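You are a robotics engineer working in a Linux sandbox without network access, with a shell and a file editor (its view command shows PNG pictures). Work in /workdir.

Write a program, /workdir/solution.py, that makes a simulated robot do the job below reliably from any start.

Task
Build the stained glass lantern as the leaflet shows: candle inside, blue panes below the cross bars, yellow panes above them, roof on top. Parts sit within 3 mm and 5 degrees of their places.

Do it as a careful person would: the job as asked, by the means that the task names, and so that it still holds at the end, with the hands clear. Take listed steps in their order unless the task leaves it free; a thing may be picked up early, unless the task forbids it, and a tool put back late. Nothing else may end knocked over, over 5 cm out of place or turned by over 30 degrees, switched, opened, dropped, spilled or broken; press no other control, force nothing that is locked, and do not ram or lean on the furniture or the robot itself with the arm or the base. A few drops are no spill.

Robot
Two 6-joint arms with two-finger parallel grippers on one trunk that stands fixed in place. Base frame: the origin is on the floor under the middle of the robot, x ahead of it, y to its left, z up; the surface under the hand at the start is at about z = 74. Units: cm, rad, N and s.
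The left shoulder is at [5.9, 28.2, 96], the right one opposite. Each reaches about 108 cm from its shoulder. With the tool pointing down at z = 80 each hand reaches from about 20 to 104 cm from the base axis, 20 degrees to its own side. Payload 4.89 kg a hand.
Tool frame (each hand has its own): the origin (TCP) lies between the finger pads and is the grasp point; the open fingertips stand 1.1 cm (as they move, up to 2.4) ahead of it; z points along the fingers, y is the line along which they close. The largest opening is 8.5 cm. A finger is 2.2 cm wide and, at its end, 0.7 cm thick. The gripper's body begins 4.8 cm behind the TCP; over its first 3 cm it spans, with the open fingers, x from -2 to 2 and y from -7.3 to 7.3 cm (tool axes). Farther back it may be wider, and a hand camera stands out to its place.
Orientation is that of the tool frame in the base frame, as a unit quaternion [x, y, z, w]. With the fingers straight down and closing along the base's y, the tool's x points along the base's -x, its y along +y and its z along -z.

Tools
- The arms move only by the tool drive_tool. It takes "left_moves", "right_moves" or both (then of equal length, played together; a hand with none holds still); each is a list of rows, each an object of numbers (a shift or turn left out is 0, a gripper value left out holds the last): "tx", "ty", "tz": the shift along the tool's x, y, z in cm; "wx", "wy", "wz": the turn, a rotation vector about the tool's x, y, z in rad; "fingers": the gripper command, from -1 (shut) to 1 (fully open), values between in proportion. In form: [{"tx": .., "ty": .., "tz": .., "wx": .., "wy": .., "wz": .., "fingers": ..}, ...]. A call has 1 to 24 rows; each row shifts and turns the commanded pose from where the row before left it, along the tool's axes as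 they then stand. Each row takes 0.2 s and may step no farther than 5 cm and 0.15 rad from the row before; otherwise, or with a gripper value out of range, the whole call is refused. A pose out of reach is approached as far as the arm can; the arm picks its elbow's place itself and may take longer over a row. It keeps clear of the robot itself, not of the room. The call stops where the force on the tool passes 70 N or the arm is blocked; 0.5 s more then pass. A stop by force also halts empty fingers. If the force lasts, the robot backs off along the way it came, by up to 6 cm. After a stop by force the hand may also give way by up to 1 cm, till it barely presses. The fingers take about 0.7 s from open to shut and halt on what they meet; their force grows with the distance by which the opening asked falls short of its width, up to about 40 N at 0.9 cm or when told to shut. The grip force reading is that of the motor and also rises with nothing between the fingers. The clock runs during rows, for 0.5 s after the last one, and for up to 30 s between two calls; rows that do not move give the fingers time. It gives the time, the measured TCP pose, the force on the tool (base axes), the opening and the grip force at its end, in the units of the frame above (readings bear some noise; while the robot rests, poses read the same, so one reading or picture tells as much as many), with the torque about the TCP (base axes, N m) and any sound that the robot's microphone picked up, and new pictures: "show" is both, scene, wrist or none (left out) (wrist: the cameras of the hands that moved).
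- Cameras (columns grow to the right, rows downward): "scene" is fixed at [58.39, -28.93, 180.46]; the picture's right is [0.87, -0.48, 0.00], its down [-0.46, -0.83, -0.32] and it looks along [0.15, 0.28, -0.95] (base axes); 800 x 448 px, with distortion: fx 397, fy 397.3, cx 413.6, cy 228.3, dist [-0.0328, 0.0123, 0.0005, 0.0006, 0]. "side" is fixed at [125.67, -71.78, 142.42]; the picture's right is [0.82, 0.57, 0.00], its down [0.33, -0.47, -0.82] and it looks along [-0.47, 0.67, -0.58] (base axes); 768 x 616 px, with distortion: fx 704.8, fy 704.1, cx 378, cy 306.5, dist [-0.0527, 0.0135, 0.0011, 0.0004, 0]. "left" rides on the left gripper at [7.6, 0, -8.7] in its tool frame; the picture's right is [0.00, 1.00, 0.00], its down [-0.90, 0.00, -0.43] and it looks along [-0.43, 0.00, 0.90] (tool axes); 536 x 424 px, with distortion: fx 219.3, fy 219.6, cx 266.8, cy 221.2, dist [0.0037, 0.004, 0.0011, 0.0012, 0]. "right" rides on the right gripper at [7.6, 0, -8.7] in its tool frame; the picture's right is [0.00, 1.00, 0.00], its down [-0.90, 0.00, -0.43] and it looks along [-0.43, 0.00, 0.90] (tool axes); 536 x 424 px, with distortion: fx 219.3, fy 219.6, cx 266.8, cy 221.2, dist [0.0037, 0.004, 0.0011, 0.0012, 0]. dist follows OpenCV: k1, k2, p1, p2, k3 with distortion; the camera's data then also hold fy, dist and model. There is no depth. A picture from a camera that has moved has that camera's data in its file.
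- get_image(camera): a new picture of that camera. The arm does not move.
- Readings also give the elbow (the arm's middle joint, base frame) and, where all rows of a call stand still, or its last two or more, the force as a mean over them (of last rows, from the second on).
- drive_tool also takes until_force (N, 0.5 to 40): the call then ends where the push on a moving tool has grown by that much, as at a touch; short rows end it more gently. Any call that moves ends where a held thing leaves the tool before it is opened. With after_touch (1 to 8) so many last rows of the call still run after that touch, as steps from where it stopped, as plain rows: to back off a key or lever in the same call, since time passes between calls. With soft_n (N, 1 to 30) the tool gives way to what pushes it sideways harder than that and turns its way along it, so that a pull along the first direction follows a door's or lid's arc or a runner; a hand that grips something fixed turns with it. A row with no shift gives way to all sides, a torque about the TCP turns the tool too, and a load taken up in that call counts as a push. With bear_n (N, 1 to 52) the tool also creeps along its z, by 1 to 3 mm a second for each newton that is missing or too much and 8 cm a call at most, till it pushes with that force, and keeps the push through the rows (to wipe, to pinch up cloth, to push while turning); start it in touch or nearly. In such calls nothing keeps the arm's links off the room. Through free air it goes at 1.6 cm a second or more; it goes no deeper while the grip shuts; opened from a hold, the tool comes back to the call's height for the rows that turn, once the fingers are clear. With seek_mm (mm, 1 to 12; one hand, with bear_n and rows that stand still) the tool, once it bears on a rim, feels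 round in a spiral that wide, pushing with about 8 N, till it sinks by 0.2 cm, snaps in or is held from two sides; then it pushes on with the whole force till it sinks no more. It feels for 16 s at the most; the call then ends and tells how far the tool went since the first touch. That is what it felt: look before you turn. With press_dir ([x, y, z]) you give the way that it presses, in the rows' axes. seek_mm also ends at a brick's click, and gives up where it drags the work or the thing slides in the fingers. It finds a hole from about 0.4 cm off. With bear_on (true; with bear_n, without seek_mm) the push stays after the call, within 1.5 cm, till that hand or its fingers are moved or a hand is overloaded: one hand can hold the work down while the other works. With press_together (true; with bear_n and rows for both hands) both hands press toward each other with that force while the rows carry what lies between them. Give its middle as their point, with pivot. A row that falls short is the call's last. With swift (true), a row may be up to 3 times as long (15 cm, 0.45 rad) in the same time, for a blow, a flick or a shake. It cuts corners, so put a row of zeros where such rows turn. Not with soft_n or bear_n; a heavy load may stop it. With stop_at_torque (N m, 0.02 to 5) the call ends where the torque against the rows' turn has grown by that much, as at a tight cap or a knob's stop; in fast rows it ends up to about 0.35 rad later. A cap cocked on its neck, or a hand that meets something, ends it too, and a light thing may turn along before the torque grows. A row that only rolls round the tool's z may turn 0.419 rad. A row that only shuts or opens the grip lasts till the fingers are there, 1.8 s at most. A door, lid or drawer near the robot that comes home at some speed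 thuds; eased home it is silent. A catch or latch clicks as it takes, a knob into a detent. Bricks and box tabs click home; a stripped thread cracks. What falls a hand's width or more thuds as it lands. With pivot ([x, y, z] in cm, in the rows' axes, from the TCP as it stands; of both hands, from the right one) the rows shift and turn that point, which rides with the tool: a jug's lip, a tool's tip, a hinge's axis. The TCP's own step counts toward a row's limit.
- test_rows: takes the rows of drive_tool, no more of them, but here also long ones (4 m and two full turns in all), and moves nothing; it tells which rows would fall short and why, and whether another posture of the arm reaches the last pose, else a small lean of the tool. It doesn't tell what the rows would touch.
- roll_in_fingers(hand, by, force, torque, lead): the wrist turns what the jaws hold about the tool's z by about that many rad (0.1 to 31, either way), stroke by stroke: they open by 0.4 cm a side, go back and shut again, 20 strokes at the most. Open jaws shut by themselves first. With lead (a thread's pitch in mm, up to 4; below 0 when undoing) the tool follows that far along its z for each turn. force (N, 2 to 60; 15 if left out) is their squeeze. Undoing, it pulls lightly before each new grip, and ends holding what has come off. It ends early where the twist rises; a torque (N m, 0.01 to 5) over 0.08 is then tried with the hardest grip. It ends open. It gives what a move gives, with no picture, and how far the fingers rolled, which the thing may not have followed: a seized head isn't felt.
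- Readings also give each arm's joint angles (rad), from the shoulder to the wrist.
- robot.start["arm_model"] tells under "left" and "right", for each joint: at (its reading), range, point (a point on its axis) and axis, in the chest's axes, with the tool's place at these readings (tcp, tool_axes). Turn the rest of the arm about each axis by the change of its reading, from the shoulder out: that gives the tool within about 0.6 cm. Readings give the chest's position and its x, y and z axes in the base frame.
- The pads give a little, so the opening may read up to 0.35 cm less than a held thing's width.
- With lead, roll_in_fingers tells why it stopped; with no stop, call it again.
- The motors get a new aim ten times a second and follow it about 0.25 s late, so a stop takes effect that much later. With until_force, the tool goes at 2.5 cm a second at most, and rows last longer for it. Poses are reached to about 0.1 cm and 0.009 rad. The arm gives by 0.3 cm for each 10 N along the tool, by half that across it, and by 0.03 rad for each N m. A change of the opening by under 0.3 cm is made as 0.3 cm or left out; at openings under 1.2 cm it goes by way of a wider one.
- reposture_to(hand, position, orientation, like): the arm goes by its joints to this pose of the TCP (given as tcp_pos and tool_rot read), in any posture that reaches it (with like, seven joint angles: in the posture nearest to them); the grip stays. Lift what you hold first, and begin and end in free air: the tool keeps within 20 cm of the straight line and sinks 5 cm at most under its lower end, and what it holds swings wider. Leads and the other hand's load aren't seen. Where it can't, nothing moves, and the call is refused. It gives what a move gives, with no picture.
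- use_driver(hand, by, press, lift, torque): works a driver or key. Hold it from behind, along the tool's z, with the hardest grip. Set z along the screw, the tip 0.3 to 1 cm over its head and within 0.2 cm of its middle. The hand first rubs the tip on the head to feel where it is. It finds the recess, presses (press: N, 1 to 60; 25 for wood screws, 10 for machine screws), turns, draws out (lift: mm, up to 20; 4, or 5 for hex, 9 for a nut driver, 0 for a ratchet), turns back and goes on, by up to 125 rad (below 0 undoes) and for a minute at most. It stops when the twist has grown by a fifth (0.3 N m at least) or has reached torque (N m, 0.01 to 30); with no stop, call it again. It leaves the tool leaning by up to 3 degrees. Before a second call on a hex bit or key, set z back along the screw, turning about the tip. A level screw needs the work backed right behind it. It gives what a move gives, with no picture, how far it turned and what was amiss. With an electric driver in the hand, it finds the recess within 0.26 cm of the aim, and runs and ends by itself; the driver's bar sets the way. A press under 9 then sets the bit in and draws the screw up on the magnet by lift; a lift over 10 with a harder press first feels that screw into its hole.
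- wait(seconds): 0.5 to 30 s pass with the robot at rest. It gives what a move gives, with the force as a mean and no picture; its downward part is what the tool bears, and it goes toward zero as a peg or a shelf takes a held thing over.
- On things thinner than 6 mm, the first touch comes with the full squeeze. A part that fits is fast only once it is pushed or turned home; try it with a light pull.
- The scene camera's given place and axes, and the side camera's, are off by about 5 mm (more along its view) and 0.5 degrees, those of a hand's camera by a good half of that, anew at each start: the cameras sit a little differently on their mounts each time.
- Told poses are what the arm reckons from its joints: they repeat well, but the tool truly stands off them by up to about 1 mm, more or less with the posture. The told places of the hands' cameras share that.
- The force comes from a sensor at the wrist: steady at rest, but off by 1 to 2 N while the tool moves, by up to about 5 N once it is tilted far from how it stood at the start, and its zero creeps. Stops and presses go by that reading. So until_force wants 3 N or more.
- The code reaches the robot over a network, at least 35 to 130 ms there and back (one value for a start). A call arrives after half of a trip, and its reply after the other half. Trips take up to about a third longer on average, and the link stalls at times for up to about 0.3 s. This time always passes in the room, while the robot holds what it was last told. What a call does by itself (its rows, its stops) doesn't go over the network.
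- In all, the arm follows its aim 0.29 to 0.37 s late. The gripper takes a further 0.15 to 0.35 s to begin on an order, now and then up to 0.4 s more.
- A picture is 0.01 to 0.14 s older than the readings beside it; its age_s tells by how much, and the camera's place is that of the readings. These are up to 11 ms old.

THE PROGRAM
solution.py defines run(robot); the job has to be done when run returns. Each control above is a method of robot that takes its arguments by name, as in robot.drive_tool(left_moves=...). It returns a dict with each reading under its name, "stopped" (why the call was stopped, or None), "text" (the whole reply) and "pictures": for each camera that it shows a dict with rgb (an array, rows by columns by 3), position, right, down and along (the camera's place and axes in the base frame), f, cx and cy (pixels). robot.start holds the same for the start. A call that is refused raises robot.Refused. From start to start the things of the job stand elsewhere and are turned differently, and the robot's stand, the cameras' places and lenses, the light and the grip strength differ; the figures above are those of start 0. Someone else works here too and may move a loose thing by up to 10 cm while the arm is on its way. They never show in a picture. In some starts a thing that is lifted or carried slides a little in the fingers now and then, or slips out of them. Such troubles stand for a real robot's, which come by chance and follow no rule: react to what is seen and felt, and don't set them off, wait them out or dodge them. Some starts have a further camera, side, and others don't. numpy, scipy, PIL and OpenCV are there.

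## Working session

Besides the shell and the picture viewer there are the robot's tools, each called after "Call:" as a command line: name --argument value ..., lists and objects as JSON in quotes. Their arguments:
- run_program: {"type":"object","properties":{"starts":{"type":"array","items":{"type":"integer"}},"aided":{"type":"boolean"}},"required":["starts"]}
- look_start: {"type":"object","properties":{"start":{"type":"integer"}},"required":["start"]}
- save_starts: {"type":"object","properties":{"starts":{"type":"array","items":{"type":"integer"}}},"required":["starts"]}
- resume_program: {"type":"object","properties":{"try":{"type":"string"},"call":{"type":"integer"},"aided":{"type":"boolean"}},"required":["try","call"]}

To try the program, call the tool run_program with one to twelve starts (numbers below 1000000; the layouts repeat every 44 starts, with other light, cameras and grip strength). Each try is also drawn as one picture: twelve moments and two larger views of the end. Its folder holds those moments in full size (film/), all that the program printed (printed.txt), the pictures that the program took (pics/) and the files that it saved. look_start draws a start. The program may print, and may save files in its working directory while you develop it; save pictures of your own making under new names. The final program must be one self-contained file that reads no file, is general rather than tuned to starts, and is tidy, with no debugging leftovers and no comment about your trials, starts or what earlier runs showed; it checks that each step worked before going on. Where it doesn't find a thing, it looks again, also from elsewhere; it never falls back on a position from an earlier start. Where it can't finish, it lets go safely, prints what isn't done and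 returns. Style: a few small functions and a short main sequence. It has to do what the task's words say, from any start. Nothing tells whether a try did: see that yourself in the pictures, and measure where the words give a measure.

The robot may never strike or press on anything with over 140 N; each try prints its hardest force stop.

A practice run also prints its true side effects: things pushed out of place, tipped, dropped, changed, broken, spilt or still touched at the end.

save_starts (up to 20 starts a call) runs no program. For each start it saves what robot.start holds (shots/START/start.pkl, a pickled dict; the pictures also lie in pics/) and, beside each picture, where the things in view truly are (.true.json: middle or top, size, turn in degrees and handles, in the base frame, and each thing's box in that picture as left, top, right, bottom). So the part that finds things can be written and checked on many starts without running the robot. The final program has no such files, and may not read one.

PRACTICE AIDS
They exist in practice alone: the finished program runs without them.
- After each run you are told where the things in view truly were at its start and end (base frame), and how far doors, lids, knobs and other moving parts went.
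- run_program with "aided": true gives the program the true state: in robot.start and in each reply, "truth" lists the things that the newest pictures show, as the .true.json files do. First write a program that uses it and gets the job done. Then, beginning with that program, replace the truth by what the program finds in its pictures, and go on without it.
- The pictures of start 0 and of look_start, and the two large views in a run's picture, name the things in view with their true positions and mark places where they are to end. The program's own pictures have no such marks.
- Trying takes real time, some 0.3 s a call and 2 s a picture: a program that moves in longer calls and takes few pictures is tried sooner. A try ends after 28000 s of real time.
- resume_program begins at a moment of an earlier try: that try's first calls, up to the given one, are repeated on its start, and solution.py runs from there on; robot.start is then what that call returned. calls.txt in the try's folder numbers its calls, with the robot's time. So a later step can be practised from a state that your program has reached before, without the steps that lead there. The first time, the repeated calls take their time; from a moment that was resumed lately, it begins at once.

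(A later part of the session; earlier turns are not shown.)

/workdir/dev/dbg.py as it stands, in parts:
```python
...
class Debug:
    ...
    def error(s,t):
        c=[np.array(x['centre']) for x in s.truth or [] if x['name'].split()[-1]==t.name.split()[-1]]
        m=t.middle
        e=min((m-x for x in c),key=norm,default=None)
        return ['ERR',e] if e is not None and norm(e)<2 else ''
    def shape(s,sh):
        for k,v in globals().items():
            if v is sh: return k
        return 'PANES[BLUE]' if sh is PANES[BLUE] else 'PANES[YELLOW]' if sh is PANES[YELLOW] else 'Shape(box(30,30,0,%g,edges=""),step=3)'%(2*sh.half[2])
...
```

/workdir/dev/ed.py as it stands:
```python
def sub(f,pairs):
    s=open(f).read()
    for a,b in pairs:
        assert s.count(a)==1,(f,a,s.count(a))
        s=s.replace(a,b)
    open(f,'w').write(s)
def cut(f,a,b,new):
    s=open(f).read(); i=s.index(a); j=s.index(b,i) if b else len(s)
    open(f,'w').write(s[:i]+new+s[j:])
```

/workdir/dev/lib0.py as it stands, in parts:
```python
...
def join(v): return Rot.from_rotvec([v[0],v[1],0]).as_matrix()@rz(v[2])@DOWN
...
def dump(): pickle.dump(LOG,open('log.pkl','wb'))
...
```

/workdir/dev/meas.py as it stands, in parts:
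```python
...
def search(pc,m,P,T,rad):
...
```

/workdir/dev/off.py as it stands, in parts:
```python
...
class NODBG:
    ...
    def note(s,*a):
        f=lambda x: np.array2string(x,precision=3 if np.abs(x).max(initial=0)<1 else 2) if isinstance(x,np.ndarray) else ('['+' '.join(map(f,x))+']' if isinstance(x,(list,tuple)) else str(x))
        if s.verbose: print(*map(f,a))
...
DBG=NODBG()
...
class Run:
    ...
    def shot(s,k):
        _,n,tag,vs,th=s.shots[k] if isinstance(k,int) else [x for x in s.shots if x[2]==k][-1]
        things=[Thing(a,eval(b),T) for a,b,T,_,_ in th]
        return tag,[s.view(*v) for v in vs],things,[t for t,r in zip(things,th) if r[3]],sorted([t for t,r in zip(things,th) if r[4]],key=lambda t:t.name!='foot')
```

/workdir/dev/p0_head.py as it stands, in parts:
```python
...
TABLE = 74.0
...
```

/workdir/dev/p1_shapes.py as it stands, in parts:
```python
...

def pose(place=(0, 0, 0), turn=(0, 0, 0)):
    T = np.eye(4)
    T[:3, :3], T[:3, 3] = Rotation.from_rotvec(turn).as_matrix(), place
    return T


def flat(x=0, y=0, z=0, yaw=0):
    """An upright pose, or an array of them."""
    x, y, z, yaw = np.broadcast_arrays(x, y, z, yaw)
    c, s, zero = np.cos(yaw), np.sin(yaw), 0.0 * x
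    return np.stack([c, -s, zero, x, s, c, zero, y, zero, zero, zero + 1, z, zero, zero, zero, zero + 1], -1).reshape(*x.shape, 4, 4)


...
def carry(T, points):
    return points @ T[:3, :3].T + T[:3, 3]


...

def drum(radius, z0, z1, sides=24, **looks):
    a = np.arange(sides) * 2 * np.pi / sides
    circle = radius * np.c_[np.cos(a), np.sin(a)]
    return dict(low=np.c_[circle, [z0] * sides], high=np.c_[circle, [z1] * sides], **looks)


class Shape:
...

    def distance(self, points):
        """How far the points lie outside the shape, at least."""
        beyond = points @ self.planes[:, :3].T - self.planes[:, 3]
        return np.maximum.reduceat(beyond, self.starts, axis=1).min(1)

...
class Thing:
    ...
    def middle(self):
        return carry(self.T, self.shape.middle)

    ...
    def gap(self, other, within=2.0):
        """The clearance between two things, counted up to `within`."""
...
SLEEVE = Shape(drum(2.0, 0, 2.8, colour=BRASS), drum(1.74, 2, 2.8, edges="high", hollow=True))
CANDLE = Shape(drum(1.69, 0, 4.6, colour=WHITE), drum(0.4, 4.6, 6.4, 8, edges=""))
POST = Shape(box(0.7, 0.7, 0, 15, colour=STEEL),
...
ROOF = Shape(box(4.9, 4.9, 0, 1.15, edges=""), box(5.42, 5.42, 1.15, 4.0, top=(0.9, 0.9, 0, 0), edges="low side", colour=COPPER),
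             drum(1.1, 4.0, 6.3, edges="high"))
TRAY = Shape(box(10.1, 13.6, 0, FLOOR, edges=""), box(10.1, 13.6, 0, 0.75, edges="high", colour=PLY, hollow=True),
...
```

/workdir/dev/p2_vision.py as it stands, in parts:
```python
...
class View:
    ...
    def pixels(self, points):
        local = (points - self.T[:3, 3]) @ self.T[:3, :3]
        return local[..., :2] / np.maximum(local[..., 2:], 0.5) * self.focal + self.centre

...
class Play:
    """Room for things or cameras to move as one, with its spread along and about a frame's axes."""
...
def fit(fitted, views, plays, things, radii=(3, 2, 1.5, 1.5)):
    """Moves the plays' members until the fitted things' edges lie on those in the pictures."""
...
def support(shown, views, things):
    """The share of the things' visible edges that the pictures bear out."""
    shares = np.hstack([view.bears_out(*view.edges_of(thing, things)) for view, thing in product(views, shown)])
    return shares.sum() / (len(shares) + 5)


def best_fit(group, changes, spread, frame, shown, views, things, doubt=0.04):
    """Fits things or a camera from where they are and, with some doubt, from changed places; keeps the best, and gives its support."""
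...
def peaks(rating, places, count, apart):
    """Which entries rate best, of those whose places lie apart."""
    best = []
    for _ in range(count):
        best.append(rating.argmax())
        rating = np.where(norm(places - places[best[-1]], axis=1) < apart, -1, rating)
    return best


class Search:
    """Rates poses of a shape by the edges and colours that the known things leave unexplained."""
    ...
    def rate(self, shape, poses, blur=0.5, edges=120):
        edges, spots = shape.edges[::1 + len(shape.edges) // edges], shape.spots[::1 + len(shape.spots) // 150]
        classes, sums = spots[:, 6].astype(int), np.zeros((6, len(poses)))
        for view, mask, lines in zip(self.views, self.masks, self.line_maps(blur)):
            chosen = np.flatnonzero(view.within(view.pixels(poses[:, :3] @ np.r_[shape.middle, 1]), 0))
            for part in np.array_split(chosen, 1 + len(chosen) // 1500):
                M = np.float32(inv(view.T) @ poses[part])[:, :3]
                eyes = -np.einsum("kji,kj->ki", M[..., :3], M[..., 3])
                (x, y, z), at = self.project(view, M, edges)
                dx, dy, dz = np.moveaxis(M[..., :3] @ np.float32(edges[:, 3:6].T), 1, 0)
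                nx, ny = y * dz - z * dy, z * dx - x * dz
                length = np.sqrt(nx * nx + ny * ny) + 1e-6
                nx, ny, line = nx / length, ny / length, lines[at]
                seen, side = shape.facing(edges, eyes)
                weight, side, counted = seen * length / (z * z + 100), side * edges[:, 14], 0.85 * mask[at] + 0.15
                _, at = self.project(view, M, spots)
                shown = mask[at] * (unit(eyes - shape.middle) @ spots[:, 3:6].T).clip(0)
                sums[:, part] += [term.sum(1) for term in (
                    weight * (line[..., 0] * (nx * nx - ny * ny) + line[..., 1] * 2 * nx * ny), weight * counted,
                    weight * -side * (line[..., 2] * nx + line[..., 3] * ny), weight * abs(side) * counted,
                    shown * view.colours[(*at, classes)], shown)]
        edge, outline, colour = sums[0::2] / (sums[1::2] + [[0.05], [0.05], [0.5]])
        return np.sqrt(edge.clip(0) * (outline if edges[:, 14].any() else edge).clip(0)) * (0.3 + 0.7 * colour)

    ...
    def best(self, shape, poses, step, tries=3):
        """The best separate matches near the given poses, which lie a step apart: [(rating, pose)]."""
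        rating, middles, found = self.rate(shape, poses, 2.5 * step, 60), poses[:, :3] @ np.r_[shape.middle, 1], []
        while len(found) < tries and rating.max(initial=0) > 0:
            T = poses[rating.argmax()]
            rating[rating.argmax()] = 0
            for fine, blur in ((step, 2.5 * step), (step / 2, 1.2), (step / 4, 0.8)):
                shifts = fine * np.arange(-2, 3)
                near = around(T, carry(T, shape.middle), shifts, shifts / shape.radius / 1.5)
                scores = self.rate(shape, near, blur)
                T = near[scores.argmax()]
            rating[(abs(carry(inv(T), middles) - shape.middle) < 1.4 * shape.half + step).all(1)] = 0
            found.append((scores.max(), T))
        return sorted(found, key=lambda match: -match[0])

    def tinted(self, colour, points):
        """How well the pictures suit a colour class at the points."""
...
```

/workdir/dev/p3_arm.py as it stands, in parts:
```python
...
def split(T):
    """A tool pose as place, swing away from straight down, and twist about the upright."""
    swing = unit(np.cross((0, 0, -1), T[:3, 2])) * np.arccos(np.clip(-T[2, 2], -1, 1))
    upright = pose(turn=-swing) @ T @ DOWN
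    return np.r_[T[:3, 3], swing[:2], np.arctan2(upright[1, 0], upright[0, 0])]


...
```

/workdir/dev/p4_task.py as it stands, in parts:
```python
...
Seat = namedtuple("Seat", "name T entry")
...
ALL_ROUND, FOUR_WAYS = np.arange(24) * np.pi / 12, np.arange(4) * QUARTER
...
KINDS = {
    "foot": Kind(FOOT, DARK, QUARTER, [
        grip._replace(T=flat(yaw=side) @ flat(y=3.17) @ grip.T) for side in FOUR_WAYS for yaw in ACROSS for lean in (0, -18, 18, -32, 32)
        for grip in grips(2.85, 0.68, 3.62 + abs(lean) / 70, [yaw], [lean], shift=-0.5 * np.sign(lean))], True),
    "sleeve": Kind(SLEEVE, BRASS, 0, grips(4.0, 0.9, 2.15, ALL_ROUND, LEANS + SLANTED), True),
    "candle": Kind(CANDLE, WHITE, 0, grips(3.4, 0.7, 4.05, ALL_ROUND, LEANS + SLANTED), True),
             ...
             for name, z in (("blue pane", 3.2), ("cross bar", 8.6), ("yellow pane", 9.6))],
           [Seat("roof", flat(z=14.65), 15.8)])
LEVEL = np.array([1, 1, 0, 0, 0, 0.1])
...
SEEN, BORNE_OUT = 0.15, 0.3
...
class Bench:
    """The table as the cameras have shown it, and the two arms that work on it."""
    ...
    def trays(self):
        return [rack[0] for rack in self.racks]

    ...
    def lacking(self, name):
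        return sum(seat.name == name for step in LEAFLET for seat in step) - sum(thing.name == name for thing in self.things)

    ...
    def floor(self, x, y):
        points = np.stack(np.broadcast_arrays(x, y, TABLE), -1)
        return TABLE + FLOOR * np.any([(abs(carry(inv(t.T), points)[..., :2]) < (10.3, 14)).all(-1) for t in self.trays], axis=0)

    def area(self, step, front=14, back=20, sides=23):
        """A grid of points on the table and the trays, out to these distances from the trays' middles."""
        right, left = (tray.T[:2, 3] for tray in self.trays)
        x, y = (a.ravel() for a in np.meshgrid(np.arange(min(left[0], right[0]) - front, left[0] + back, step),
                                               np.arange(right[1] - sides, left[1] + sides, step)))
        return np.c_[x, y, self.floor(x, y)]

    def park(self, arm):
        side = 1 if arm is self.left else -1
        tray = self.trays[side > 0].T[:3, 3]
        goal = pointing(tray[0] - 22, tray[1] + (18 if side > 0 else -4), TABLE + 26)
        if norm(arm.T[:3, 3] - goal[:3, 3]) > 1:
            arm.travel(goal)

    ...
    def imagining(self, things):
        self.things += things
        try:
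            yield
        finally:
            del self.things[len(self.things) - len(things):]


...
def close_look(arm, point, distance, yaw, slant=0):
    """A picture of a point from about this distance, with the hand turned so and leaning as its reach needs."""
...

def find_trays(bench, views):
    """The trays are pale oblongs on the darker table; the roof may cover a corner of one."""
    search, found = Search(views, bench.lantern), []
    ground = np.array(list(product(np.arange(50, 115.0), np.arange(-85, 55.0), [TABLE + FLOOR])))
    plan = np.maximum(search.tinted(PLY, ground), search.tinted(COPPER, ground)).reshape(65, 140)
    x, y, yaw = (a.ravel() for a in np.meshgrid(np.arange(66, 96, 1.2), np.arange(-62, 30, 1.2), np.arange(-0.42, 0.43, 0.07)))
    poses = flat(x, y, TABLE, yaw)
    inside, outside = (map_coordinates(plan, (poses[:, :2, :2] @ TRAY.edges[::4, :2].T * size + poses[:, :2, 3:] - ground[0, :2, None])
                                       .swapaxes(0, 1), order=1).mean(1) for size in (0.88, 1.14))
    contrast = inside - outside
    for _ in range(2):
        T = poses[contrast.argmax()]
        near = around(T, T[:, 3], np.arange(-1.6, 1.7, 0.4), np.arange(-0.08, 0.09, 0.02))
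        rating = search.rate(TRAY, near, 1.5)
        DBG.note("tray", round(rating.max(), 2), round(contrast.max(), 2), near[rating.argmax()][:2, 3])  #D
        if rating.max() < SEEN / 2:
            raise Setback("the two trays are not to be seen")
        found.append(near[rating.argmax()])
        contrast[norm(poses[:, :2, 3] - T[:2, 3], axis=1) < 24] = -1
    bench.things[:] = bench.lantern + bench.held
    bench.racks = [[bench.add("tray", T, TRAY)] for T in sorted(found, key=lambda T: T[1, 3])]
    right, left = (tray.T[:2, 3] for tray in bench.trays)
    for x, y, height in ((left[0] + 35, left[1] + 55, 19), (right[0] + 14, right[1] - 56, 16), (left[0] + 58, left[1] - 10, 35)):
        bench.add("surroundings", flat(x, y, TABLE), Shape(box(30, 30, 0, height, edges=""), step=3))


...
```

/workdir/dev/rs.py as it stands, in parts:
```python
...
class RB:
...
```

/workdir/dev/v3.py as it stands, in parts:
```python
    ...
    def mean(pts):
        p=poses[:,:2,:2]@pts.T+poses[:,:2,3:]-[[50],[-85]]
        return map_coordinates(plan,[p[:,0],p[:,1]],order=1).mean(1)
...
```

View /tmp/a.png

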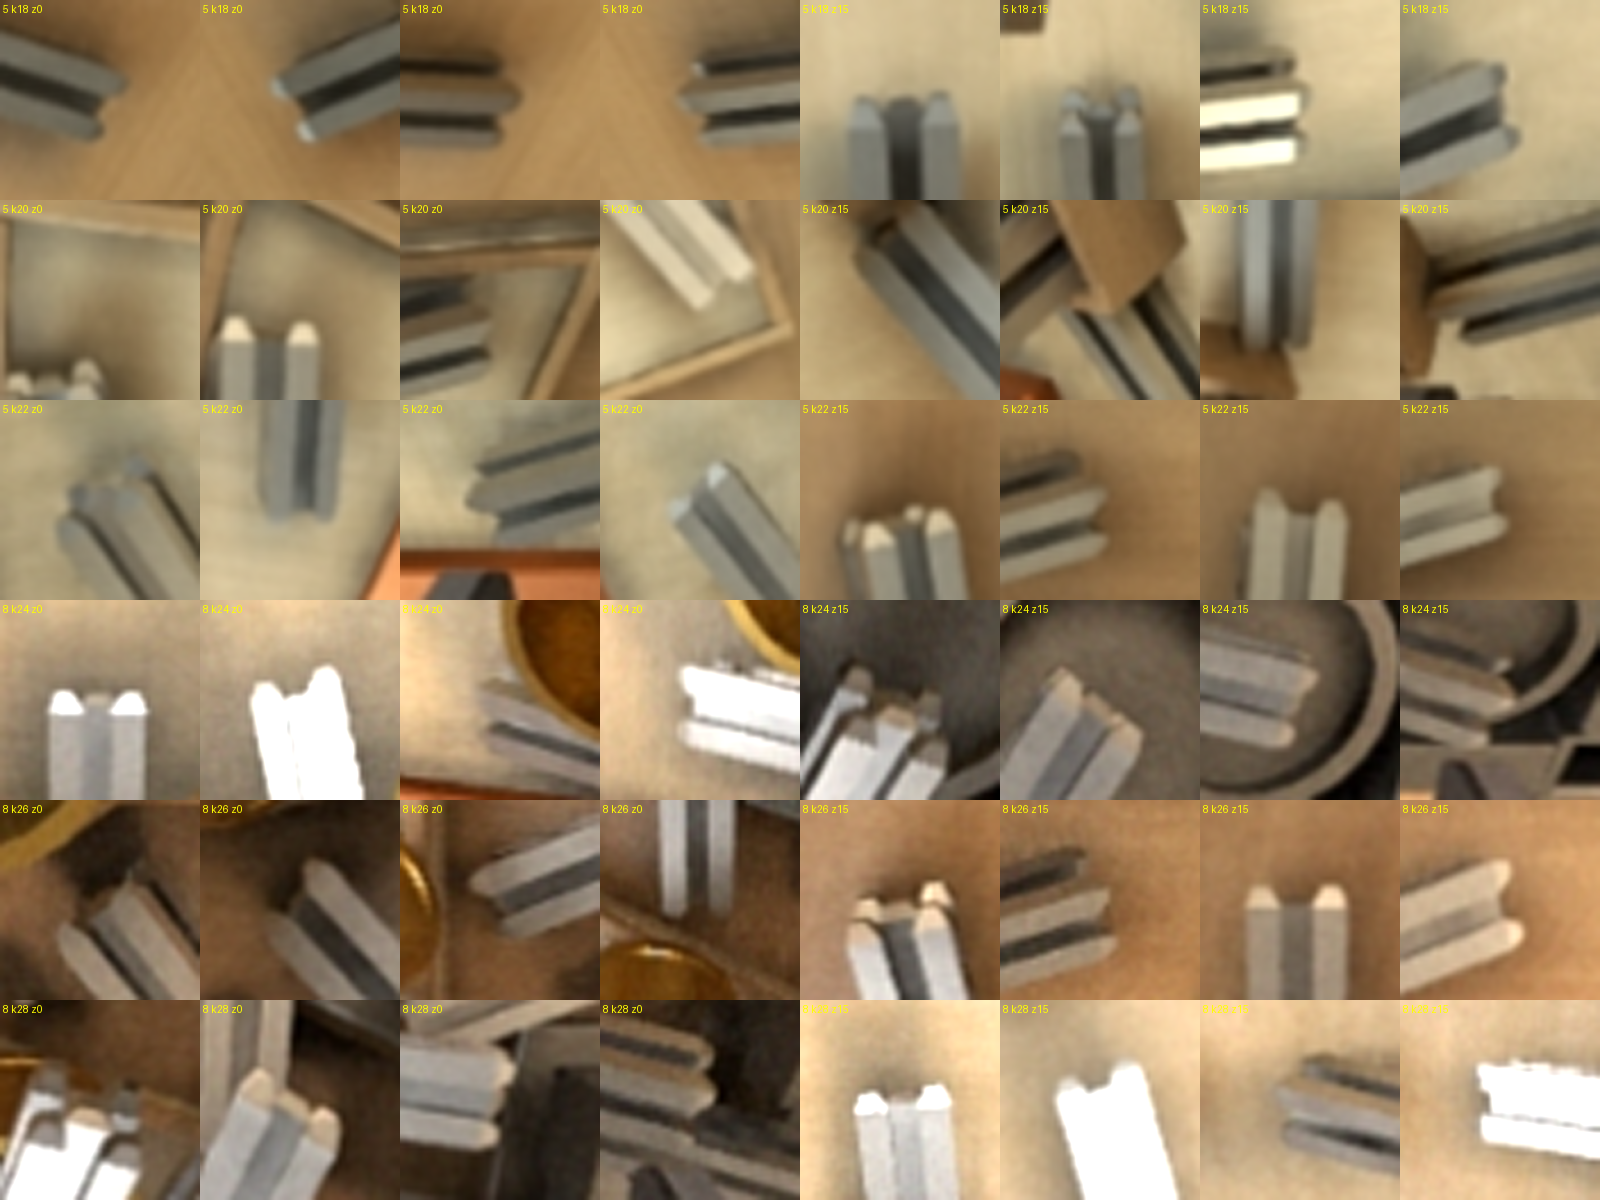

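```bash
cd /workdir/dev; cat ed.py; cat mock.py; cat rs.py | head -60
```

```text
def sub(f,pairs):
    s=open(f).read()
    for a,b in pairs:
        assert s.count(a)==1,(f,a,s.count(a))
        s=s.replace(a,b)
    open(f,'w').write(s)
def cut(f,a,b,new):
    s=open(f).read(); i=s.index(a); j=s.index(b,i) if b else len(s)
    open(f,'w').write(s[:i]+new+s[j:])
"""kinematic mock of the task layer on surveyed worlds"""
import off; from off import *
import traceback
G=off.__dict__
class Mock:
    def __init__(s):
        s.T={'left':pointing(60,28,100),'right':pointing(66,-36,102)}; s.w={'left':8.5,'right':8.5}; s.t=0; s.n=0
        s.start={'arm_model':{k:{'point':[[6,y,0]]} for k,y in(('left',42),('right',-42))},'chest position':[0,0,96],**s.rep()}
    def rep(s):
        r={'stopped':None,'text':''}
        for k,T in s.T.items(): r.update({k+'_tcp_pos':T[:3,3],k+'_tool_rot':Rotation.from_matrix(T[:3,:3]).as_quat(),k+'_width':s.w[k],k+'_wrist_force':[0,0,0]})
        return r
    def drive_tool(s,**a):
        s.n+=1
        for k in s.T:
            for row in a.get(k+'_moves',[]):
                v=[row.get(q,0) for q in('tx','ty','tz','wx','wy','wz')]
                assert norm(v[:3])<=5 and norm(v[3:])<=.15,v
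                s.T[k]=s.T[k]@pose(v[:3],v[3:]); s.t+=.2
                if 'fingers' in row:
                    s.w[k]=(row['fingers']+1)*4.25; s.t+=.7
                    if s.w[k]<.01 and 'grip' in sys._getframe(2).f_locals: s.w[k]=sys._getframe(2).f_locals['grip'].width
        s.t+=.6
        return s.rep()
def world(b,st):
    W=pickle.load(open(f'/workdir/dev/worlds/w{st}.pkl','rb'))
    for name,T,half in W:
        sh=TRAY if name=='tray' else (PANE_HOLDER if half[0]>2 else POST_HOLDER) if name=='holder' else Shape(box(30,30,0,19 if half[2]==15 else 2*half[2],edges=""),step=3) if name=='surroundings' else None
        t=b.add(name,T,sh)
        if name=='tray': b.racks.append([t])
        if name=='foot': b.lantern.append(t)
        if name=='post' or 'pane' in name: b.racks[name!='post'].append(t)
def trial(st,edit=None):
    m=Mock(); keep={}; m.Refused=KeyboardInterrupt
    def survey(b):
        if not keep:
            world(b,st); keep['b']=b
            if edit: edit(b)
        b.sure=True
    def persist(b,step,*a):
        if not b.sure: survey(b)
        try: step(b,*a)
        except Setback as e: keep['e']='SETBACK '+str(e)+' @'+' '.join(f.name for f in traceback.extract_tb(e.__traceback__)[1:]); raise
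    def press(b):
        arm,part=b.right,b.lantern[-1]; arm.grip(max(0,arm.width-1.4)); top=next(T for T in between(arm.aim,raised(arm.aim,-9),0.04) if arm.hand(T).gap(part)<0)
        if arm.room(top,without=[part,b.left])<.1 or abs(arm.hand(top).bottom-part.top+1.8*(part.name=='candle'))>.4: keep['p']=keep.get('p','')+' press %s %.2f %.2f'%(part.name,arm.room(top,without=[part,b.left]),arm.hand(top).bottom-part.top)
        arm.move(raised(top,max(t.top for t in b.lantern)-part.top+3),2)
    def count(f):
        def g(*a): keep[f.__name__]=keep.get(f.__name__,0)+1; return f(*a)
        return g
    G.update(survey=survey,persist=persist,locate=lambda *a,**k:True,measure=lambda *a:None,foot_views=lambda *a:None,press_home=press,print=lambda *a:0,**{f.__name__:count(f) for f in ORIG})
    Arm.look=lambda s:None
    t0=time.process_time()
    G['run'](m); del G['print']
    print(st,keep.get('e','ok'),len(keep['b'].lantern),'sim %.0f calls %d cpu %.0f'%(m.t,m.n,time.process_time()-t0),*[keep.get(f.__name__,0) for f in ORIG],keep.get('p',''),flush=True)
    return keep['b']
ORIG=[hand_over,set_down]
if __name__=='__main__':
    note=DBG.note
    DBG.note=lambda *a: sys.stdout.write(' '.join(map(str,a))+'\n') if len(sys.argv)==2 and not a[0].startswith('  ') else None
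    for st in sys.argv[1:]: trial(st)
"""replay the survey on recorded views"""
import off; from off import *
class RB:
    start={'arm_model':{s:{'point':[[6,y,0]]} for s,y in(('left',42),('right',-42))},'chest position':[0,0,96],
       **{s+k:v for s in('left','right') for k,v in(('_tcp_pos',[60,0,100]),('_tool_rot',[0,1,0,0]),('_width',8.5),('_wrist_force',[0,0,0]))}}
def replay(run):
    r=Run(run); ns=iter(r.raw)
    b=Bench(RB); r.arms={'left':b.left,'right':b.right}
    Arm.travel=lambda *a,**k:None; Arm.look=lambda s:r.view(next(ns)); Arm.room=lambda *a,**k:2; b.park=lambda a:0
    try: survey(b)
    except Setback as e: print(run,'SETBACK',e)
    return r,b
NAMES={'lantern foot':'foot','candle sleeve':'sleeve','battery candle':'candle','corner post':'post','lantern pane':'pane','cross bar':'bar'}
def errors(truth,b):
    out={}
    for t in truth:
        k=NAMES.get(t['name'])
        if k: out.setdefault(k,[]).append(min([norm(x.middle[:2]-t['centre'][:2]) for x in b.things if x.name.endswith(k)],default=99))
    return ' '.join('%s %.2f'%(k,max(v)) for k,v in out.items())
if __name__=='__main__':
  DBG.verbose=len(sys.argv)==2; note=DBG.note
  for run in sys.argv[1:]:
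    L=[]
    def n2(*a):
        note(*a)
        if a[0]=='slots': L.append('%.2f'%a[1].max(0).min())
        if a[0]=='mount': L.append('m%.2f,%d'%(a[-1].max(),(a[-1]>a[-1].max()-.04).sum()))
    DBG.note=n2; c=time.process_time()
    r,b=replay(run)
    print(run,errors(r.truth,b),len(b.things),*L,'cpu %.0f'%(time.process_time()-c),flush=True)
    if b.sure: pickle.dump([(t.name,t.T,t.shape.half) for t in b.things],open(f'/tmp/w{run.split("start")[1]}.pkl','wb'))
```

```bash
cd /workdir/dev; cat > /tmp/e.py <<'E'
from ed import *
sub('p1_shapes.py',[('''def pose(place=(0, 0, 0), turn=(0, 0, 0)):
    T = np.eye(4)
    T[:3, :3], T[:3, 3] = Rotation.from_rotvec(turn).as_matrix(), place
    return T
''','''def pose(place=(0, 0, 0), turn=(0, 0, 0)):
    """A pose from a place and a rotation vector, or an array of them."""
    T = np.zeros((*np.shape(turn)[:-1], 4, 4))
    T[..., :3, :3], T[..., :3, 3], T[..., 3, 3] = Rotation.from_rotvec(turn).as_matrix(), place, 1
    return T
'''),
('''    def distance(self, points):''','''    def middles(self, poses):
        return poses[:, :3] @ np.r_[self.middle, 1]

    def distance(self, points):'''),
("drum(1.1, 4.0, 6.3, edges=\"high\")","drum(1.1, 4.0, 6.6, edges=\"high\")"),
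("drum(0.4, 4.6, 6.4, 8, edges=\"\"))","drum(0.4, 4.6, 5.2, 8, edges=\"\"), drum(0.4, 5.2, 6.4, 8, 0.05, edges=\"side\"))"),
('''def drum(radius, z0, z1, sides=24, **looks):
    a = np.arange(sides) * 2 * np.pi / sides
    circle = radius * np.c_[np.cos(a), np.sin(a)]
    return dict(low=np.c_[circle, [z0] * sides], high=np.c_[circle, [z1] * sides], **looks)''',
'''def drum(radius, z0, z1, sides=24, top=None, **looks):
    a = np.arange(sides) * 2 * np.pi / sides
    circle = np.c_[np.cos(a), np.sin(a)]
    return dict(low=np.c_[radius * circle, [z0] * sides], high=np.c_[(top or radius) * circle, [z1] * sides], **looks)'''),
])
sub('p2_vision.py',[("view.pixels(poses[:, :3] @ np.r_[shape.middle, 1])","view.pixels(shape.middles(poses))"),
("2.5 * step, 60), poses[:, :3] @ np.r_[shape.middle, 1], []","2.5 * step, 60), shape.middles(poses), []")])
sub('p4_task.py',[('Seat("roof", flat(z=14.65), 15.8)','Seat("roof", flat(z=14.8), 15.8)'),
('''def find_trays(bench, views):''','''def tumbled(bench, kind, search, points, count):
    """Random poses in which a part might have come to rest, with its middle on points that show its colour."""
    random, rests = np.random.default_rng(bench.surveys), Rotation.create_group("O")
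    places, turns = (random.choice(options, count, p=weights / weights.sum()) for options, weights in (
        (points, search.tinted(kind.colour, points) ** 3 * np.exp((TABLE - points[:, 2]) / 3) + 1e-9),
        (pose(turn=rests.as_rotvec()), (abs(rests.as_matrix()[:, 2]) @ kind.shape.half + 1) ** -2)))
    tilts = random.normal(0, min(1, 3 / kind.shape.radius), (count, 3)) * random.choice((0.05, 0.25, 0.6), (count, 1))
    return flat(*places.T, random.uniform(0, 2 * np.pi, count)) @ pose(turn=tilts) @ turns @ pose(-kind.shape.middle)


def climb(bench, shape, search, poses):
    """The best separate matches that ever smaller random steps in all six directions lead to from these poses."""
    random, corners = np.random.default_rng(bench.surveys), np.vstack(shape.corners)
    levers = np.maximum(np.sqrt(shape.radius ** 2 - shape.half ** 2), 2)

    def rated(poses, blur):
        for part in np.array_split(poses, 1 + len(poses) // 10000):
            x, y, z = np.moveaxis(part[:, :3, :3] @ corners[::1 + len(corners) // 24].T + part[:, :3, 3:], 1, 0)
            part[:, 2, 3] += (bench.floor(x, y) - 0.1 - z).max(1).clip(0)
        return search.rate(shape, poses, blur, 80)

    rating = rated(poses, 2.5)
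    for keep, step in ((500, 0.6), (300, 0.5), (200, 0.4), (120, 0.3), (80, 0.25), (60, 0.2), (60, 0.15), (60, 0.1), (60, 0.07)):
        best = np.argsort(-rating)[:20000]
        marks = np.c_[shape.middles(poses[best]), abs(poses[best, :3, :3]) @ shape.half, poses[best, :3, 2]]
        poses = poses[best[peaks(rating[best], marks, keep, 0.4 + step)]]
        steps = random.normal(0, step, (2, len(poses), 30, 3)) * (np.arange(30) > 0)[:, None]
        steps = pose(steps[0].reshape(-1, 3) * shape.half.clip(1) ** 0.25 + shape.middle, steps[1].reshape(-1, 3) / levers)
        brood = poses.repeat(30, 0) @ steps @ pose(-shape.middle)
        rating = rated(brood, 0.6 + 3 * step).reshape(-1, 30)
        poses, rating = brood[30 * np.arange(len(rating)) + rating.argmax(1)], rating.max(1)
    return rating, poses


def find_trays(bench, views):''')])
sub('p2_vision.py',[('''    best = []
    for _ in range(count):
        best.append(rating.argmax())''','''    best = []
    while len(best) < count and rating.max() > -1:
        best.append(rating.argmax())''')])
E
PYTHONPATH=. python /tmp/e.py; cat > h2.py <<'E'
from off import *
from rs import RB
def bench_of(things,lan):
    b=Bench(RB); b.things+=things; b.lantern+=lan; b.surveys=int(os.environ.get('SEED',2))
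    b.racks=[[t] for t in sorted([t for t in things if t.name=='tray'],key=lambda t:t.T[1,3])]
    return b
def unmarked(things): return [t for t in things if not(t.name=='surroundings' and t.T[0,3]<100 and -55<t.T[1,3]<30 and t.shape.half[2]<7.9)]
def load(run):
    r=Run(run); k=[i for i,s in enumerate(r.shots) if s[2] in('overview','survey')][-1]
    tag,V,things,shown,lan=r.shot(k)
    return r,V,bench_of(unmarked(things),lan),V[-1].truth
if __name__=='__main__':
  for run in sys.argv[1:]:
    r,V,b,truth=load(run)
    pts=(b.area(.6,14,22)[:,None]+np.arange(.3,8,.6)[:,None]*(0,0,1)).reshape(-1,3)
    for name,kind in KINDS.items():
      lack=b.lacking(name)
      if lack<=0: continue
      for masked in (b.things,[t for t in b.things if t.name==name]):
        S=Search(V,masked)
        t0=time.time(); rating,Q=climb(b,kind.shape,S,tumbled(b,kind,S,pts,200000)); mid=kind.shape.middles(Q); out=[]
        for i in peaks(rating,mid,lack+2,2.5):
            c=[x for x in truth if x['name'].split()[-1]==name.split()[-1]]; x=min(c,key=lambda x:norm(x['centre']-mid[i]),default=None)
            t=Thing(name,kind.shape,Q[i]); e=norm(x['centre']-mid[i]) if x else 0
            out.append('%.2f/%.2f g%.1f e%.1f'%(rating[i],support([t],V,b.things),min(t.gap(o) for o in b.things),e)+(' t%.0f/%d'%(np.degrees(np.arccos(Q[i][2,2])),x['tilt'] if x else 0) if e<2.5 else ''))
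        print(run[-2:],name[:6],lack,'%.0fs'%(time.time()-t0),' | '.join(out),flush=True)
E
(python h2.py 013_start1 013_start5 > /tmp/o1 2>&1 & python h2.py 013_start8 013_start23 > /tmp/o2 2>&1; wait); cat /tmp/o1 /tmp/o2
```

```text
t1 blue p 2 18s 0.65/0.49 g-0.1 e0.3 t95/90 | 0.58/0.42 g0.1 e0.2 t23/27 | 0.38/0.18 g-0.1 e2.6 | 0.32/0.25 g-0.2 e2.8
t1 blue p 2 16s 0.65/0.54 g-0.1 e0.1 t26/27 | 0.60/0.61 g0.0 e0.2 t88/90 | 0.29/0.24 g-0.1 e2.8
t1 yellow 2 15s 0.60/0.56 g-0.2 e0.2 t57/58 | 0.52/0.40 g0.1 e0.3 t4/0 | 0.38/0.22 g-0.1 e2.9
t1 yellow 2 14s 0.63/0.59 g-0.1 e0.2 t62/58 | 0.55/0.47 g-0.0 e0.0 t1/0 | 0.36/0.24 g-0.1 e2.6
t1 cross  2 16s 0.41/0.32 g-0.2 e0.2 t168/0 | 0.29/0.25 g0.1 e20.6 | 0.27/0.29 g0.6 e27.7 | 0.26/0.29 g0.5 e28.7
t1 cross  2 18s 0.40/0.41 g0.0 e0.1 t179/0 | 0.28/0.25 g0.2 e20.6 | 0.27/0.22 g-0.3 e11.4 | 0.26/0.30 g0.4 e27.7
t1 roof 1 15s 0.51/0.51 g-0.2 e0.0 t2/0 | 0.26/0.12 g-0.1 e0.0 t101/0 | 0.21/0.13 g-0.6 e0.0 t11/0
t1 roof 1 15s 0.49/0.52 g-0.2 e0.0 t1/0 | 0.20/0.16 g-0.2 e0.0 t99/0 | 0.19/0.15 g-0.3 e0.0 t66/0
t5 sleeve 1 14s 0.15/0.15 g2.0 e15.3
t5 sleeve 1 14s 0.13/0.14 g1.9 e15.6 | 0.13/0.22 g-1.3 e2.7
t5 candle 1 16s 0.31/0.32 g1.4 e1.7 t126/58 | 0.19/0.18 g0.6 e51.3 | 0.18/0.16 g-0.3 e15.2
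t5 candle 1 15s 0.45/0.57 g1.3 e0.1 t58/58 | 0.20/0.18 g-0.4 e3.0 | 0.19/0.15 g-0.4 e25.0
t5 post 3 18s 0.45/0.56 g-0.6 e1.1 t87/90 | 0.44/0.52 g0.3 e0.4 t95/95 | 0.39/0.36 g1.5 e3.2 | 0.39/0.32 g-0.6 e2.2 t86/90
t5 post 3 20s 0.45/0.56 g-0.0 e0.1 t95/95 | 0.42/0.53 g0.1 e1.0 t92/90 | 0.34/0.42 g-0.1 e0.1 t86/95
t5 roof 1 15s 0.54/0.49 g-0.1 e0.0 t1/0 | 0.24/0.19 g0.4 e0.0 t60/0 | 0.22/0.16 g-0.3 e0.0 t29/0
t5 roof 1 14s 0.53/0.48 g-0.2 e0.0 t2/0 | 0.20/0.16 g0.5 e0.0 t22/0 | 0.19/0.15 g-0.3 e0.0 t40/0
t8 sleeve 1 10s 0.17/0.25 g-0.4 e40.9 | 0.17/0.30 g-0.1 e0.2 t6/5 | 0.16/0.22 g2.0 e11.0
t8 sleeve 1 12s 0.17/0.24 g2.0 e11.0 | 0.16/0.26 g-0.1 e0.1 t172/5 | 0.16/0.23 g-0.0 e12.1
t8 candle 1 14s 0.33/0.42 g0.2 e0.1 t102/90 | 0.25/0.26 g0.2 e2.6 | 0.18/0.21 g-0.6 e9.8
t8 candle 1 12s 0.29/0.51 g0.1 e0.2 t86/90 | 0.23/0.20 g0.0 e29.2 | 0.22/0.20 g-0.1 e26.8
t8 post 3 18s 0.45/0.48 g-0.2 e1.6 t86/90 | 0.37/0.47 g0.2 e1.7 t96/90 | 0.34/0.43 g-0.4 e4.6 | 0.33/0.38 g2.0 e3.4 | 0.33/0.37 g-0.3 e0.8 t70/75
t8 post 3 17s 0.44/0.48 g0.2 e0.8 t89/90 | 0.37/0.42 g-0.3 e0.4 t70/75 | 0.34/0.37 g0.1 e3.5 | 0.33/0.38 g1.1 e2.3 t79/90
t8 blue p 1 15s 0.41/0.40 g-0.1 e0.2 t58/58 | 0.22/0.17 g-0.3 e2.1 t84/5 | 0.20/0.15 g-0.1 e2.0 t55/5
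t8 blue p 1 16s 0.46/0.39 g-0.1 e0.1 t120/58
t8 cross  1 15s 0.45/0.34 g0.4 e15.9 | 0.43/0.40 g0.0 e27.5 | 0.42/0.36 g0.8 e11.7
t8 cross  1 16s 0.45/0.40 g0.8 e17.3 | 0.43/0.33 g0.6 e27.3 | 0.43/0.40 g0.7 e14.8
t8 roof 1 11s 0.45/0.48 g-0.3 e0.0 t1/0 | 0.23/0.20 g-0.0 e0.0 t28/0 | 0.18/0.11 g0.5 e0.0 t92/0
t8 roof 1 11s 0.48/0.52 g-0.2 e0.0 t4/0 | 0.21/0.16 g-0.2 e0.0 t22/0 | 0.19/0.19 g0.3 e0.0 t81/0
23 sleeve 1 14s 0.16/0.20 g-0.3 e8.4 | 0.16/0.09 g1.4 e8.1 | 0.15/0.14 g-0.1 e38.5
23 sleeve 1 14s 0.19/0.45 g0.2 e38.3 | 0.13/0.19 g-0.2 e0.4 t7/1 | 0.13/0.22 g-0.1 e32.1
23 candle 1 16s 0.35/0.35 g0.2 e0.4 t6/0 | 0.29/0.22 g1.8 e39.4 | 0.25/0.22 g1.1 e48.1
23 candle 1 17s 0.38/0.31 g0.2 e0.5 t6/0 | 0.30/0.21 g1.8 e40.9 | 0.26/0.20 g2.0 e48.1
23 post 3 20s 0.38/0.45 g-0.5 e0.3 t91/89 | 0.36/0.42 g-0.2 e0.2 t89/90 | 0.34/0.31 g-1.0 e3.7 | 0.32/0.40 g0.3 e0.9 t77/96 | 0.31/0.34 g0.2 e2.6
23 post 3 19s 0.37/0.42 g-0.3 e0.8 t95/89 | 0.34/0.43 g-0.3 e0.3 t91/90 | 0.32/0.35 g-0.1 e0.1 t98/96
23 cross  1 15s 0.47/0.40 g2.0 e16.9 | 0.45/0.38 g0.2 e38.5 | 0.43/0.32 g0.6 e35.4
23 cross  1 16s 0.49/0.47 g2.0 e18.1 | 0.42/0.33 g0.1 e34.9 | 0.41/0.36 g0.0 e33.5
23 roof 1 15s 0.39/0.41 g0.2 e0.0 t2/0 | 0.25/0.11 g-1.1 e0.0 t19/0
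23 roof 1 16s 0.44/0.33 g-0.1 e0.0 t2/0 | 0.24/0.20 g-0.8 e0.0 t154/0 | 0.18/0.15 g-0.8 e0.0 t26/0
```

```bash
cd /workdir/dev; cat > /tmp/e.py <<'E'
from ed import *
sub('p4_task.py',[('''def find_trays(bench, views):''','''def match_freely(bench, part, views, points, count):
    """Separate poses, at any tilt, that the pictures suggest for the part about these points, the best first."""
    search = Search(views, [t for t in bench.things if t is not part and (t.name == part.name or part.name == "cross bar")])
    rating, poses = climb(bench, part.shape, search, tumbled(bench, KINDS[part.name], search, points, count))
    return rating, poses


def find_trays(bench, views):''')])
E
PYTHONPATH=. python /tmp/e.py; cat > h3.py <<'E'
from h2 import *
import pickle
def cases(run):
    r=Run('013_start'+run); fell=[eval(l.split('FELL ')[1]) for l in open(r.d+'/out.txt') if 'FELL' in l]
    for k,s in enumerate(r.shots):
        if s[2].startswith('fallen'):
            tag,V,things,shown,lan=r.shot(k); m=shown[0].middle; x=min(fell,key=lambda x:norm(x['centre']-m))
            if tag=='fallen roof': x=None
            yield k,shown[0],V,bench_of([t for t in unmarked(things) if t is not shown[0]],lan),x
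if __name__=='__main__':
  out=[]
  for run in sys.argv[1:]:
    for k,part,V,b,x in cases(run):
        m=part.middle; t0=time.time(); V=V[-6:]
        if len(V)==6: V=[V[i] for i in eval(os.environ.get('VS','1,2,3,5'))]
        pts=m+np.random.default_rng(1).normal(0,.7,3)+np.random.default_rng(0).normal(0,1 if x else 3,(3000,3))
        rating,Q=match_freely(b,part,V,pts,60000); res=[]
        sh=part.shape; marks=np.c_[sh.middles(Q),abs(Q[:,:3,:3])@sh.half,Q[:,:3,2]]
        for i in peaks(rating,marks,10,.5):
            part.T=Q[i]; fit([part],V,[Play([part],[.2,.2,.2,*[.2/sh.radius]*2,.15],part.T@pose(sh.middle))],b.things,(2,1.5,1.5))
            res.append((support([part],V,b.things),rating[i],norm(part.middle-m),np.degrees(np.arccos(part.T[2,2])),min(part.gap(o) for o in b.things),part.T))
        res.sort(key=lambda r:-r[0]); best=res[0]; out.append((run,k,best[-1]))
        def same(a,c):
            d=abs((inv(a)@c)[:3,:3]); return norm(carry(a,sh.middle)-carry(c,sh.middle))<.4 and (a[:3,2]@c[:3,2]>.97 if part.name in('sleeve','candle','roof') else d[2,2]>.97)
        other=[r for r in res if not same(r[-1],best[-1])][:2]
        print(run,k,part.name[:6],len(V),'%.0fs'%(time.time()-t0),'T%s'%(x and x['tilt']),' | '.join('s%.2f r%.2f e%.2f t%.0f g%.1f'%r[:5] for r in [best]+other),flush=True)
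  pickle.dump(out,open('/tmp/fallen_%s.pkl'%sys.argv[1],'wb'))
E
(python h3.py 1 5 > /tmp/o1 2>&1 & python h3.py 8 23 > /tmp/o2 2>&1; wait); cat /tmp/o1 /tmp/o2
```

```text
1 38 blue p 4 4s T79 s0.75 r0.76 e0.12 t102 g-0.1 | s0.37 r0.39 e0.55 t78 g0.0 | s0.36 r0.38 e0.36 t103 g-0.2
1 40 blue p 4 4s T27 s0.66 r0.67 e0.08 t27 g-0.1 | s0.42 r0.36 e1.41 t60 g-0.8 | s0.39 r0.38 e1.05 t128 g-0.7
1 42 cross  4 4s T0 s0.31 r0.10 e0.07 t90 g-0.1 | s0.19 r0.11 e1.27 t33 g-0.4 | s0.18 r0.11 e0.85 t126 g-0.2
1 44 cross  4 4s T0 s0.32 r0.36 e0.45 t37 g0.1 | s0.28 r0.33 e0.68 t97 g0.4 | s0.28 r0.32 e0.85 t142 g0.5
1 46 yellow 4 4s T58 s0.50 r0.51 e0.15 t58 g-0.1 | s0.49 r0.46 e0.48 t116 g-0.0 | s0.38 r0.34 e1.02 t79 g-0.3
1 48 yellow 4 4s T0 s0.57 r0.42 e0.26 t178 g0.2 | s0.54 r0.56 e4.53 t121 g-0.1 | s0.47 r0.54 e4.56 t59 g-0.1
1 50 roof 4 5s TNone s0.58 r0.39 e4.41 t0 g-0.2 | s0.24 r0.29 e3.96 t5 g-0.5 | s0.20 r0.25 e4.19 t6 g-0.6
5 14 sleeve 4 4s T0 s0.65 r0.52 e0.11 t0 g0.0 | s0.58 r0.45 e0.11 t180 g0.0 | s0.36 r0.39 e0.26 t172 g-0.4
5 16 candle 4 4s T58 s0.54 r0.37 e0.09 t56 g1.2 | s0.51 r0.43 e1.77 t122 g1.2 | s0.51 r0.36 e1.74 t123 g1.2
5 18 post 4 5s T95 s0.65 r0.41 e0.13 t85 g-0.1 | s0.55 r0.36 e0.62 t95 g0.4 | s0.55 r0.36 e0.96 t95 g0.4
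5 20 post 4 5s T90 s0.63 r0.39 e0.35 t90 g-0.2 | s0.63 r0.40 e1.20 t90 g-0.9 | s0.60 r0.34 e0.93 t90 g-0.3
5 22 post 4 5s T95 s0.57 r0.39 e0.27 t96 g-0.2 | s0.56 r0.40 e0.52 t84 g-0.2 | s0.54 r0.40 e0.38 t87 g-0.2
5 25 roof 4 5s TNone s0.62 r0.51 e2.74 t0 g-0.1 | s0.22 r0.26 e2.83 t8 g-0.3 | s0.21 r0.23 e3.63 t13 g-0.3
8 20 sleeve 4 3s T7 s0.64 r0.52 e0.08 t7 g-0.1 | s0.57 r0.44 e0.08 t174 g-0.1 | s0.54 r0.42 e0.07 t174 g-0.1
8 22 candle 4 4s T90 s0.55 r0.39 e0.08 t89 g0.2 | s0.49 r0.36 e1.78 t92 g0.1 | s0.47 r0.33 e1.75 t92 g0.2
8 24 post 4 5s T75 s0.57 r0.33 e0.13 t75 g-0.2 | s0.47 r0.33 e1.10 t104 g-0.1 | s0.43 r0.32 e0.64 t78 g0.0
8 26 post 4 5s T90 s0.58 r0.34 e0.07 t90 g0.1 | s0.49 r0.34 e0.83 t91 g-0.1 | s0.40 r0.28 e1.01 t90 g0.1
8 28 post 4 5s T72 s0.54 r0.34 e0.14 t109 g-0.3 | s0.50 r0.30 e1.03 t105 g0.6 | s0.50 r0.34 e0.85 t73 g-0.1
8 30 blue p 4 4s T58 s0.71 r0.53 e0.09 t58 g-0.1 | s0.36 r0.33 e1.45 t93 g-0.1 | s0.33 r0.32 e0.83 t131 g0.0
8 32 cross  4 4s T0 s0.59 r0.35 e0.07 t3 g0.4 | s0.40 r0.35 e0.06 t95 g0.2 | s0.39 r0.37 e0.05 t85 g0.2
8 34 roof 4 6s TNone s0.61 r0.43 e3.34 t2 g-0.2 | s0.29 r0.30 e3.86 t7 g-0.3 | s0.27 r0.29 e3.76 t7 g-0.3
23 20 sleeve 4 3s T2 s0.49 r0.37 e0.13 t178 g-0.1 | s0.36 r0.43 e0.10 t7 g-0.1 | s0.24 r0.29 e0.15 t154 g-0.2
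23 22 candle 4 4s T0 s0.57 r0.42 e0.13 t1 g-0.1 | s0.20 r0.20 e2.32 t133 g-0.2 | s0.19 r0.18 e2.21 t128 g0.1
23 24 post 4 5s T96 s0.55 r0.40 e0.17 t84 g-0.0 | s0.40 r0.31 e0.71 t96 g-0.4 | s0.40 r0.33 e0.59 t100 g0.4
23 26 post 4 5s T90 s0.57 r0.36 e0.23 t90 g-0.1 | s0.55 r0.36 e0.80 t90 g-0.1 | s0.55 r0.33 e0.95 t90 g-0.1
23 28 post 4 5s T89 s0.46 r0.34 e0.49 t90 g-0.1 | s0.43 r0.34 e6.13 t93 g0.2 | s0.43 r0.35 e0.49 t89 g-0.3
23 30 cross  4 5s T4 s0.38 r0.28 e0.11 t176 g-0.1 | s0.27 r0.25 e0.41 t60 g0.2 | s0.27 r0.26 e0.20 t107 g-0.3
23 32 roof 4 6s TNone s0.53 r0.35 e5.63 t2 g0.0 | s0.26 r0.26 e5.52 t6 g-0.4 | s0.21 r0.21 e5.42 t8 g-0.6
```

```bash
cd /workdir/dev; cat > /tmp/e.py <<'E'
from ed import *
cut('p4_task.py','def climb(bench','def find_trays','''def climb(bench, shape, search, poses):
    """Where ever smaller random steps in all six directions lead from the best of these poses: (ratings, poses)."""
    random, corners = np.random.default_rng(bench.surveys), np.vstack(shape.corners)
    levers = np.maximum(np.sqrt(shape.radius ** 2 - shape.half ** 2), 2)

    def rated(poses, blur):
        for some in np.array_split(poses, 1 + len(poses) // 10000):
            x, y, z = np.moveaxis(some[:, :3, :3] @ corners[::1 + len(corners) // 24].T + some[:, :3, 3:], 1, 0)
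            some[:, 2, 3] += (bench.floor(x, y) - 0.1 - z).max(1).clip(0)
        return search.rate(shape, poses, blur, 80)

    rating = rated(poses, 2.5)
    for keep, step in ((500, 0.6), (300, 0.5), (200, 0.4), (120, 0.3), (80, 0.25), (60, 0.2), (60, 0.15), (60, 0.1), (60, 0.07)):
        best = np.argsort(-rating)[:20000]
        poses = poses[best[peaks(rating[best], shape.marks(poses[best]), keep, 0.4 + step)]]
        shifts, turns = random.normal(0, step, (2, 30 * len(poses), 3)) * (np.arange(30 * len(poses)) % 30 > 0)[:, None]
        poses = poses.repeat(30, 0) @ pose(shape.middle + shifts * shape.half.clip(1) ** 0.25, turns / levers) @ pose(-shape.middle)
        rating = rated(poses, 0.6 + 3 * step).reshape(-1, 30)
        poses, rating = poses[30 * np.arange(len(rating)) + rating.argmax(1)], rating.max(1)
    return rating, poses


def lies(bench, name, views, points, count, apart):
    """Poses at any tilt, clear of the known things, that the pictures suggest for a part about these points; the best first."""
    kind = KINDS[name]
    search = Search(views, [thing for thing in bench.things if name in (thing.name, "cross bar")])
    rating, poses = climb(bench, kind.shape, search, tumbled(bench, kind, search, points, count))
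    return [T for T in poses[peaks(rating, kind.shape.marks(poses), 16, apart)]
            if min(Thing(name, kind.shape, T).gap(thing, 0) for thing in bench.things) > -0.4]


def examine(bench, name, T):
    """Looks closely, from several sides, at what may be a fallen part; adds it if it is one."""
    part = Thing(name, KINDS[name].shape, T)
    arm = bench.left if part.middle[1] > bench.trays[1].middle[1] - 4 else bench.right
    bench.park(arm.other)
    with bench.imagining([part]):
        views = [close_look(arm, part.middle, 14 + part.shape.radius / 2, yaw, slant) for yaw, slant in ((-1.4, 0.25), (0, 0.25), (0, 0), (1.4, 0.25))]
    near = part.middle + np.random.default_rng(0).normal(0, 0.7 + part.shape.radius / 10, (3000, 3))
    spread = np.r_[[0.2] * 3, [0.2 / part.shape.radius] * 3]
    best_fit([part], [T @ inv(part.T) for T in lies(bench, name, views, near, 80000, 0.5)], spread, None, [part], views, bench.things, 0)
    body = pose(part.shape.corners[0].mean(0))
    rolls = [body @ pose(turn=(angle, 0, 0)) @ inv(body) for angle in FOUR_WAYS]
    part.T = part.T @ rolls[2 * (part.T[2, 2] < -0.1)]
    score = best_fit([part], [part.T @ roll @ inv(part.T) for roll in rolls[1:]], spread, None, [part], views, bench.things, 0.01)
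    DBG.note(" examine", name, "s %.2f" % score, part.middle, "tilt %.0f" % np.degrees(np.arccos(part.T[2, 2])), DBG.error(part))  #D
    DBG.shot("examine " + name, views, [part], bench)  #D
    bench.things += [part] * (score > BORNE_OUT)


''')
sub('p1_shapes.py',[('''    def distance(self, points):''','''    def marks(self, poses):
        """Numbers that tell poses apart: the middle, the extent and the up axis."""
        return np.c_[self.middles(poses), abs(poses[:, :3, :3]) @ self.half, poses[:, :3, 2]]

    def distance(self, points):''')])
E
PYTHONPATH=. python /tmp/e.py; cat > h4.py <<'E'
from h3 import *
import off
if __name__=='__main__':
  out=[]
  for run in sys.argv[1:]:
    for k,part,V,b,x in cases(run):
        m=part.middle; t0=time.time(); V=V[-6:]
        if len(V)<6: continue
        it=iter([V[i] for i in (1,2,3,5)]); off.close_look=lambda *a:next(it); b.park=lambda a:0
        L=[]; off.DBG.note=lambda *a:L.append(a)
        prev=dict(((r,kk),T) for f in ('1','8') for r,kk,T in pickle.load(open(f'/tmp/fallen_{f}.pkl','rb')))[run,k]
        n=len(b.things); examine(b,part.name,prev@pose((.3,.3,.3),(.1,.1,.1)))
        p=b.things[-1]
        print(run,k,part.name[:6],'T%s'%(x and x['tilt']),len(b.things)-n,L[-1][2],L[-1][4],'e%.2f'%norm(L[-1][3]-m),np.sort(L[0][1])[::-1][:4],L[1][1],flush=True)
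        if len(b.things)>n: out.append((run,k,p.name,p.T))
  pickle.dump(out,open('/tmp/exam_%s.pkl'%sys.argv[1],'wb'))
E
(python h4.py 1 5 > /tmp/o1 2>&1 & python h4.py 8 23 > /tmp/o2 2>&1; wait); cat /tmp/o1 /tmp/o2
```

```text
Traceback (most recent call last):
  File "/workdir/dev/h4.py", line 12, in <module>
    n=len(b.things); examine(b,part.name,prev@pose((.3,.3,.3),(.1,.1,.1)))
                     ~~~~~~~^^^^^^^^^^^^^^^^^^^^^^^^^^^^^^^^^^^^^^^^^^^^^^
  File "/workdir/dev/p4_task.py", line 239, in examine
    bench.things += [part] * (score > BORNE_OUT)
                    ~~~~~~~^~~~~~~~~~~~~~~~~~~~~
TypeError: can't multiply sequence by non-int of type 'numpy.bool'
Traceback (most recent call last):
  File "/workdir/dev/h4.py", line 12, in <module>
    n=len(b.things); examine(b,part.name,prev@pose((.3,.3,.3),(.1,.1,.1)))
                     ~~~~~~~^^^^^^^^^^^^^^^^^^^^^^^^^^^^^^^^^^^^^^^^^^^^^^
  File "/workdir/dev/p4_task.py", line 239, in examine
    bench.things += [part] * (score > BORNE_OUT)
                    ~~~~~~~^~~~~~~~~~~~~~~~~~~~~
TypeError: can't multiply sequence by non-int of type 'numpy.bool'
```

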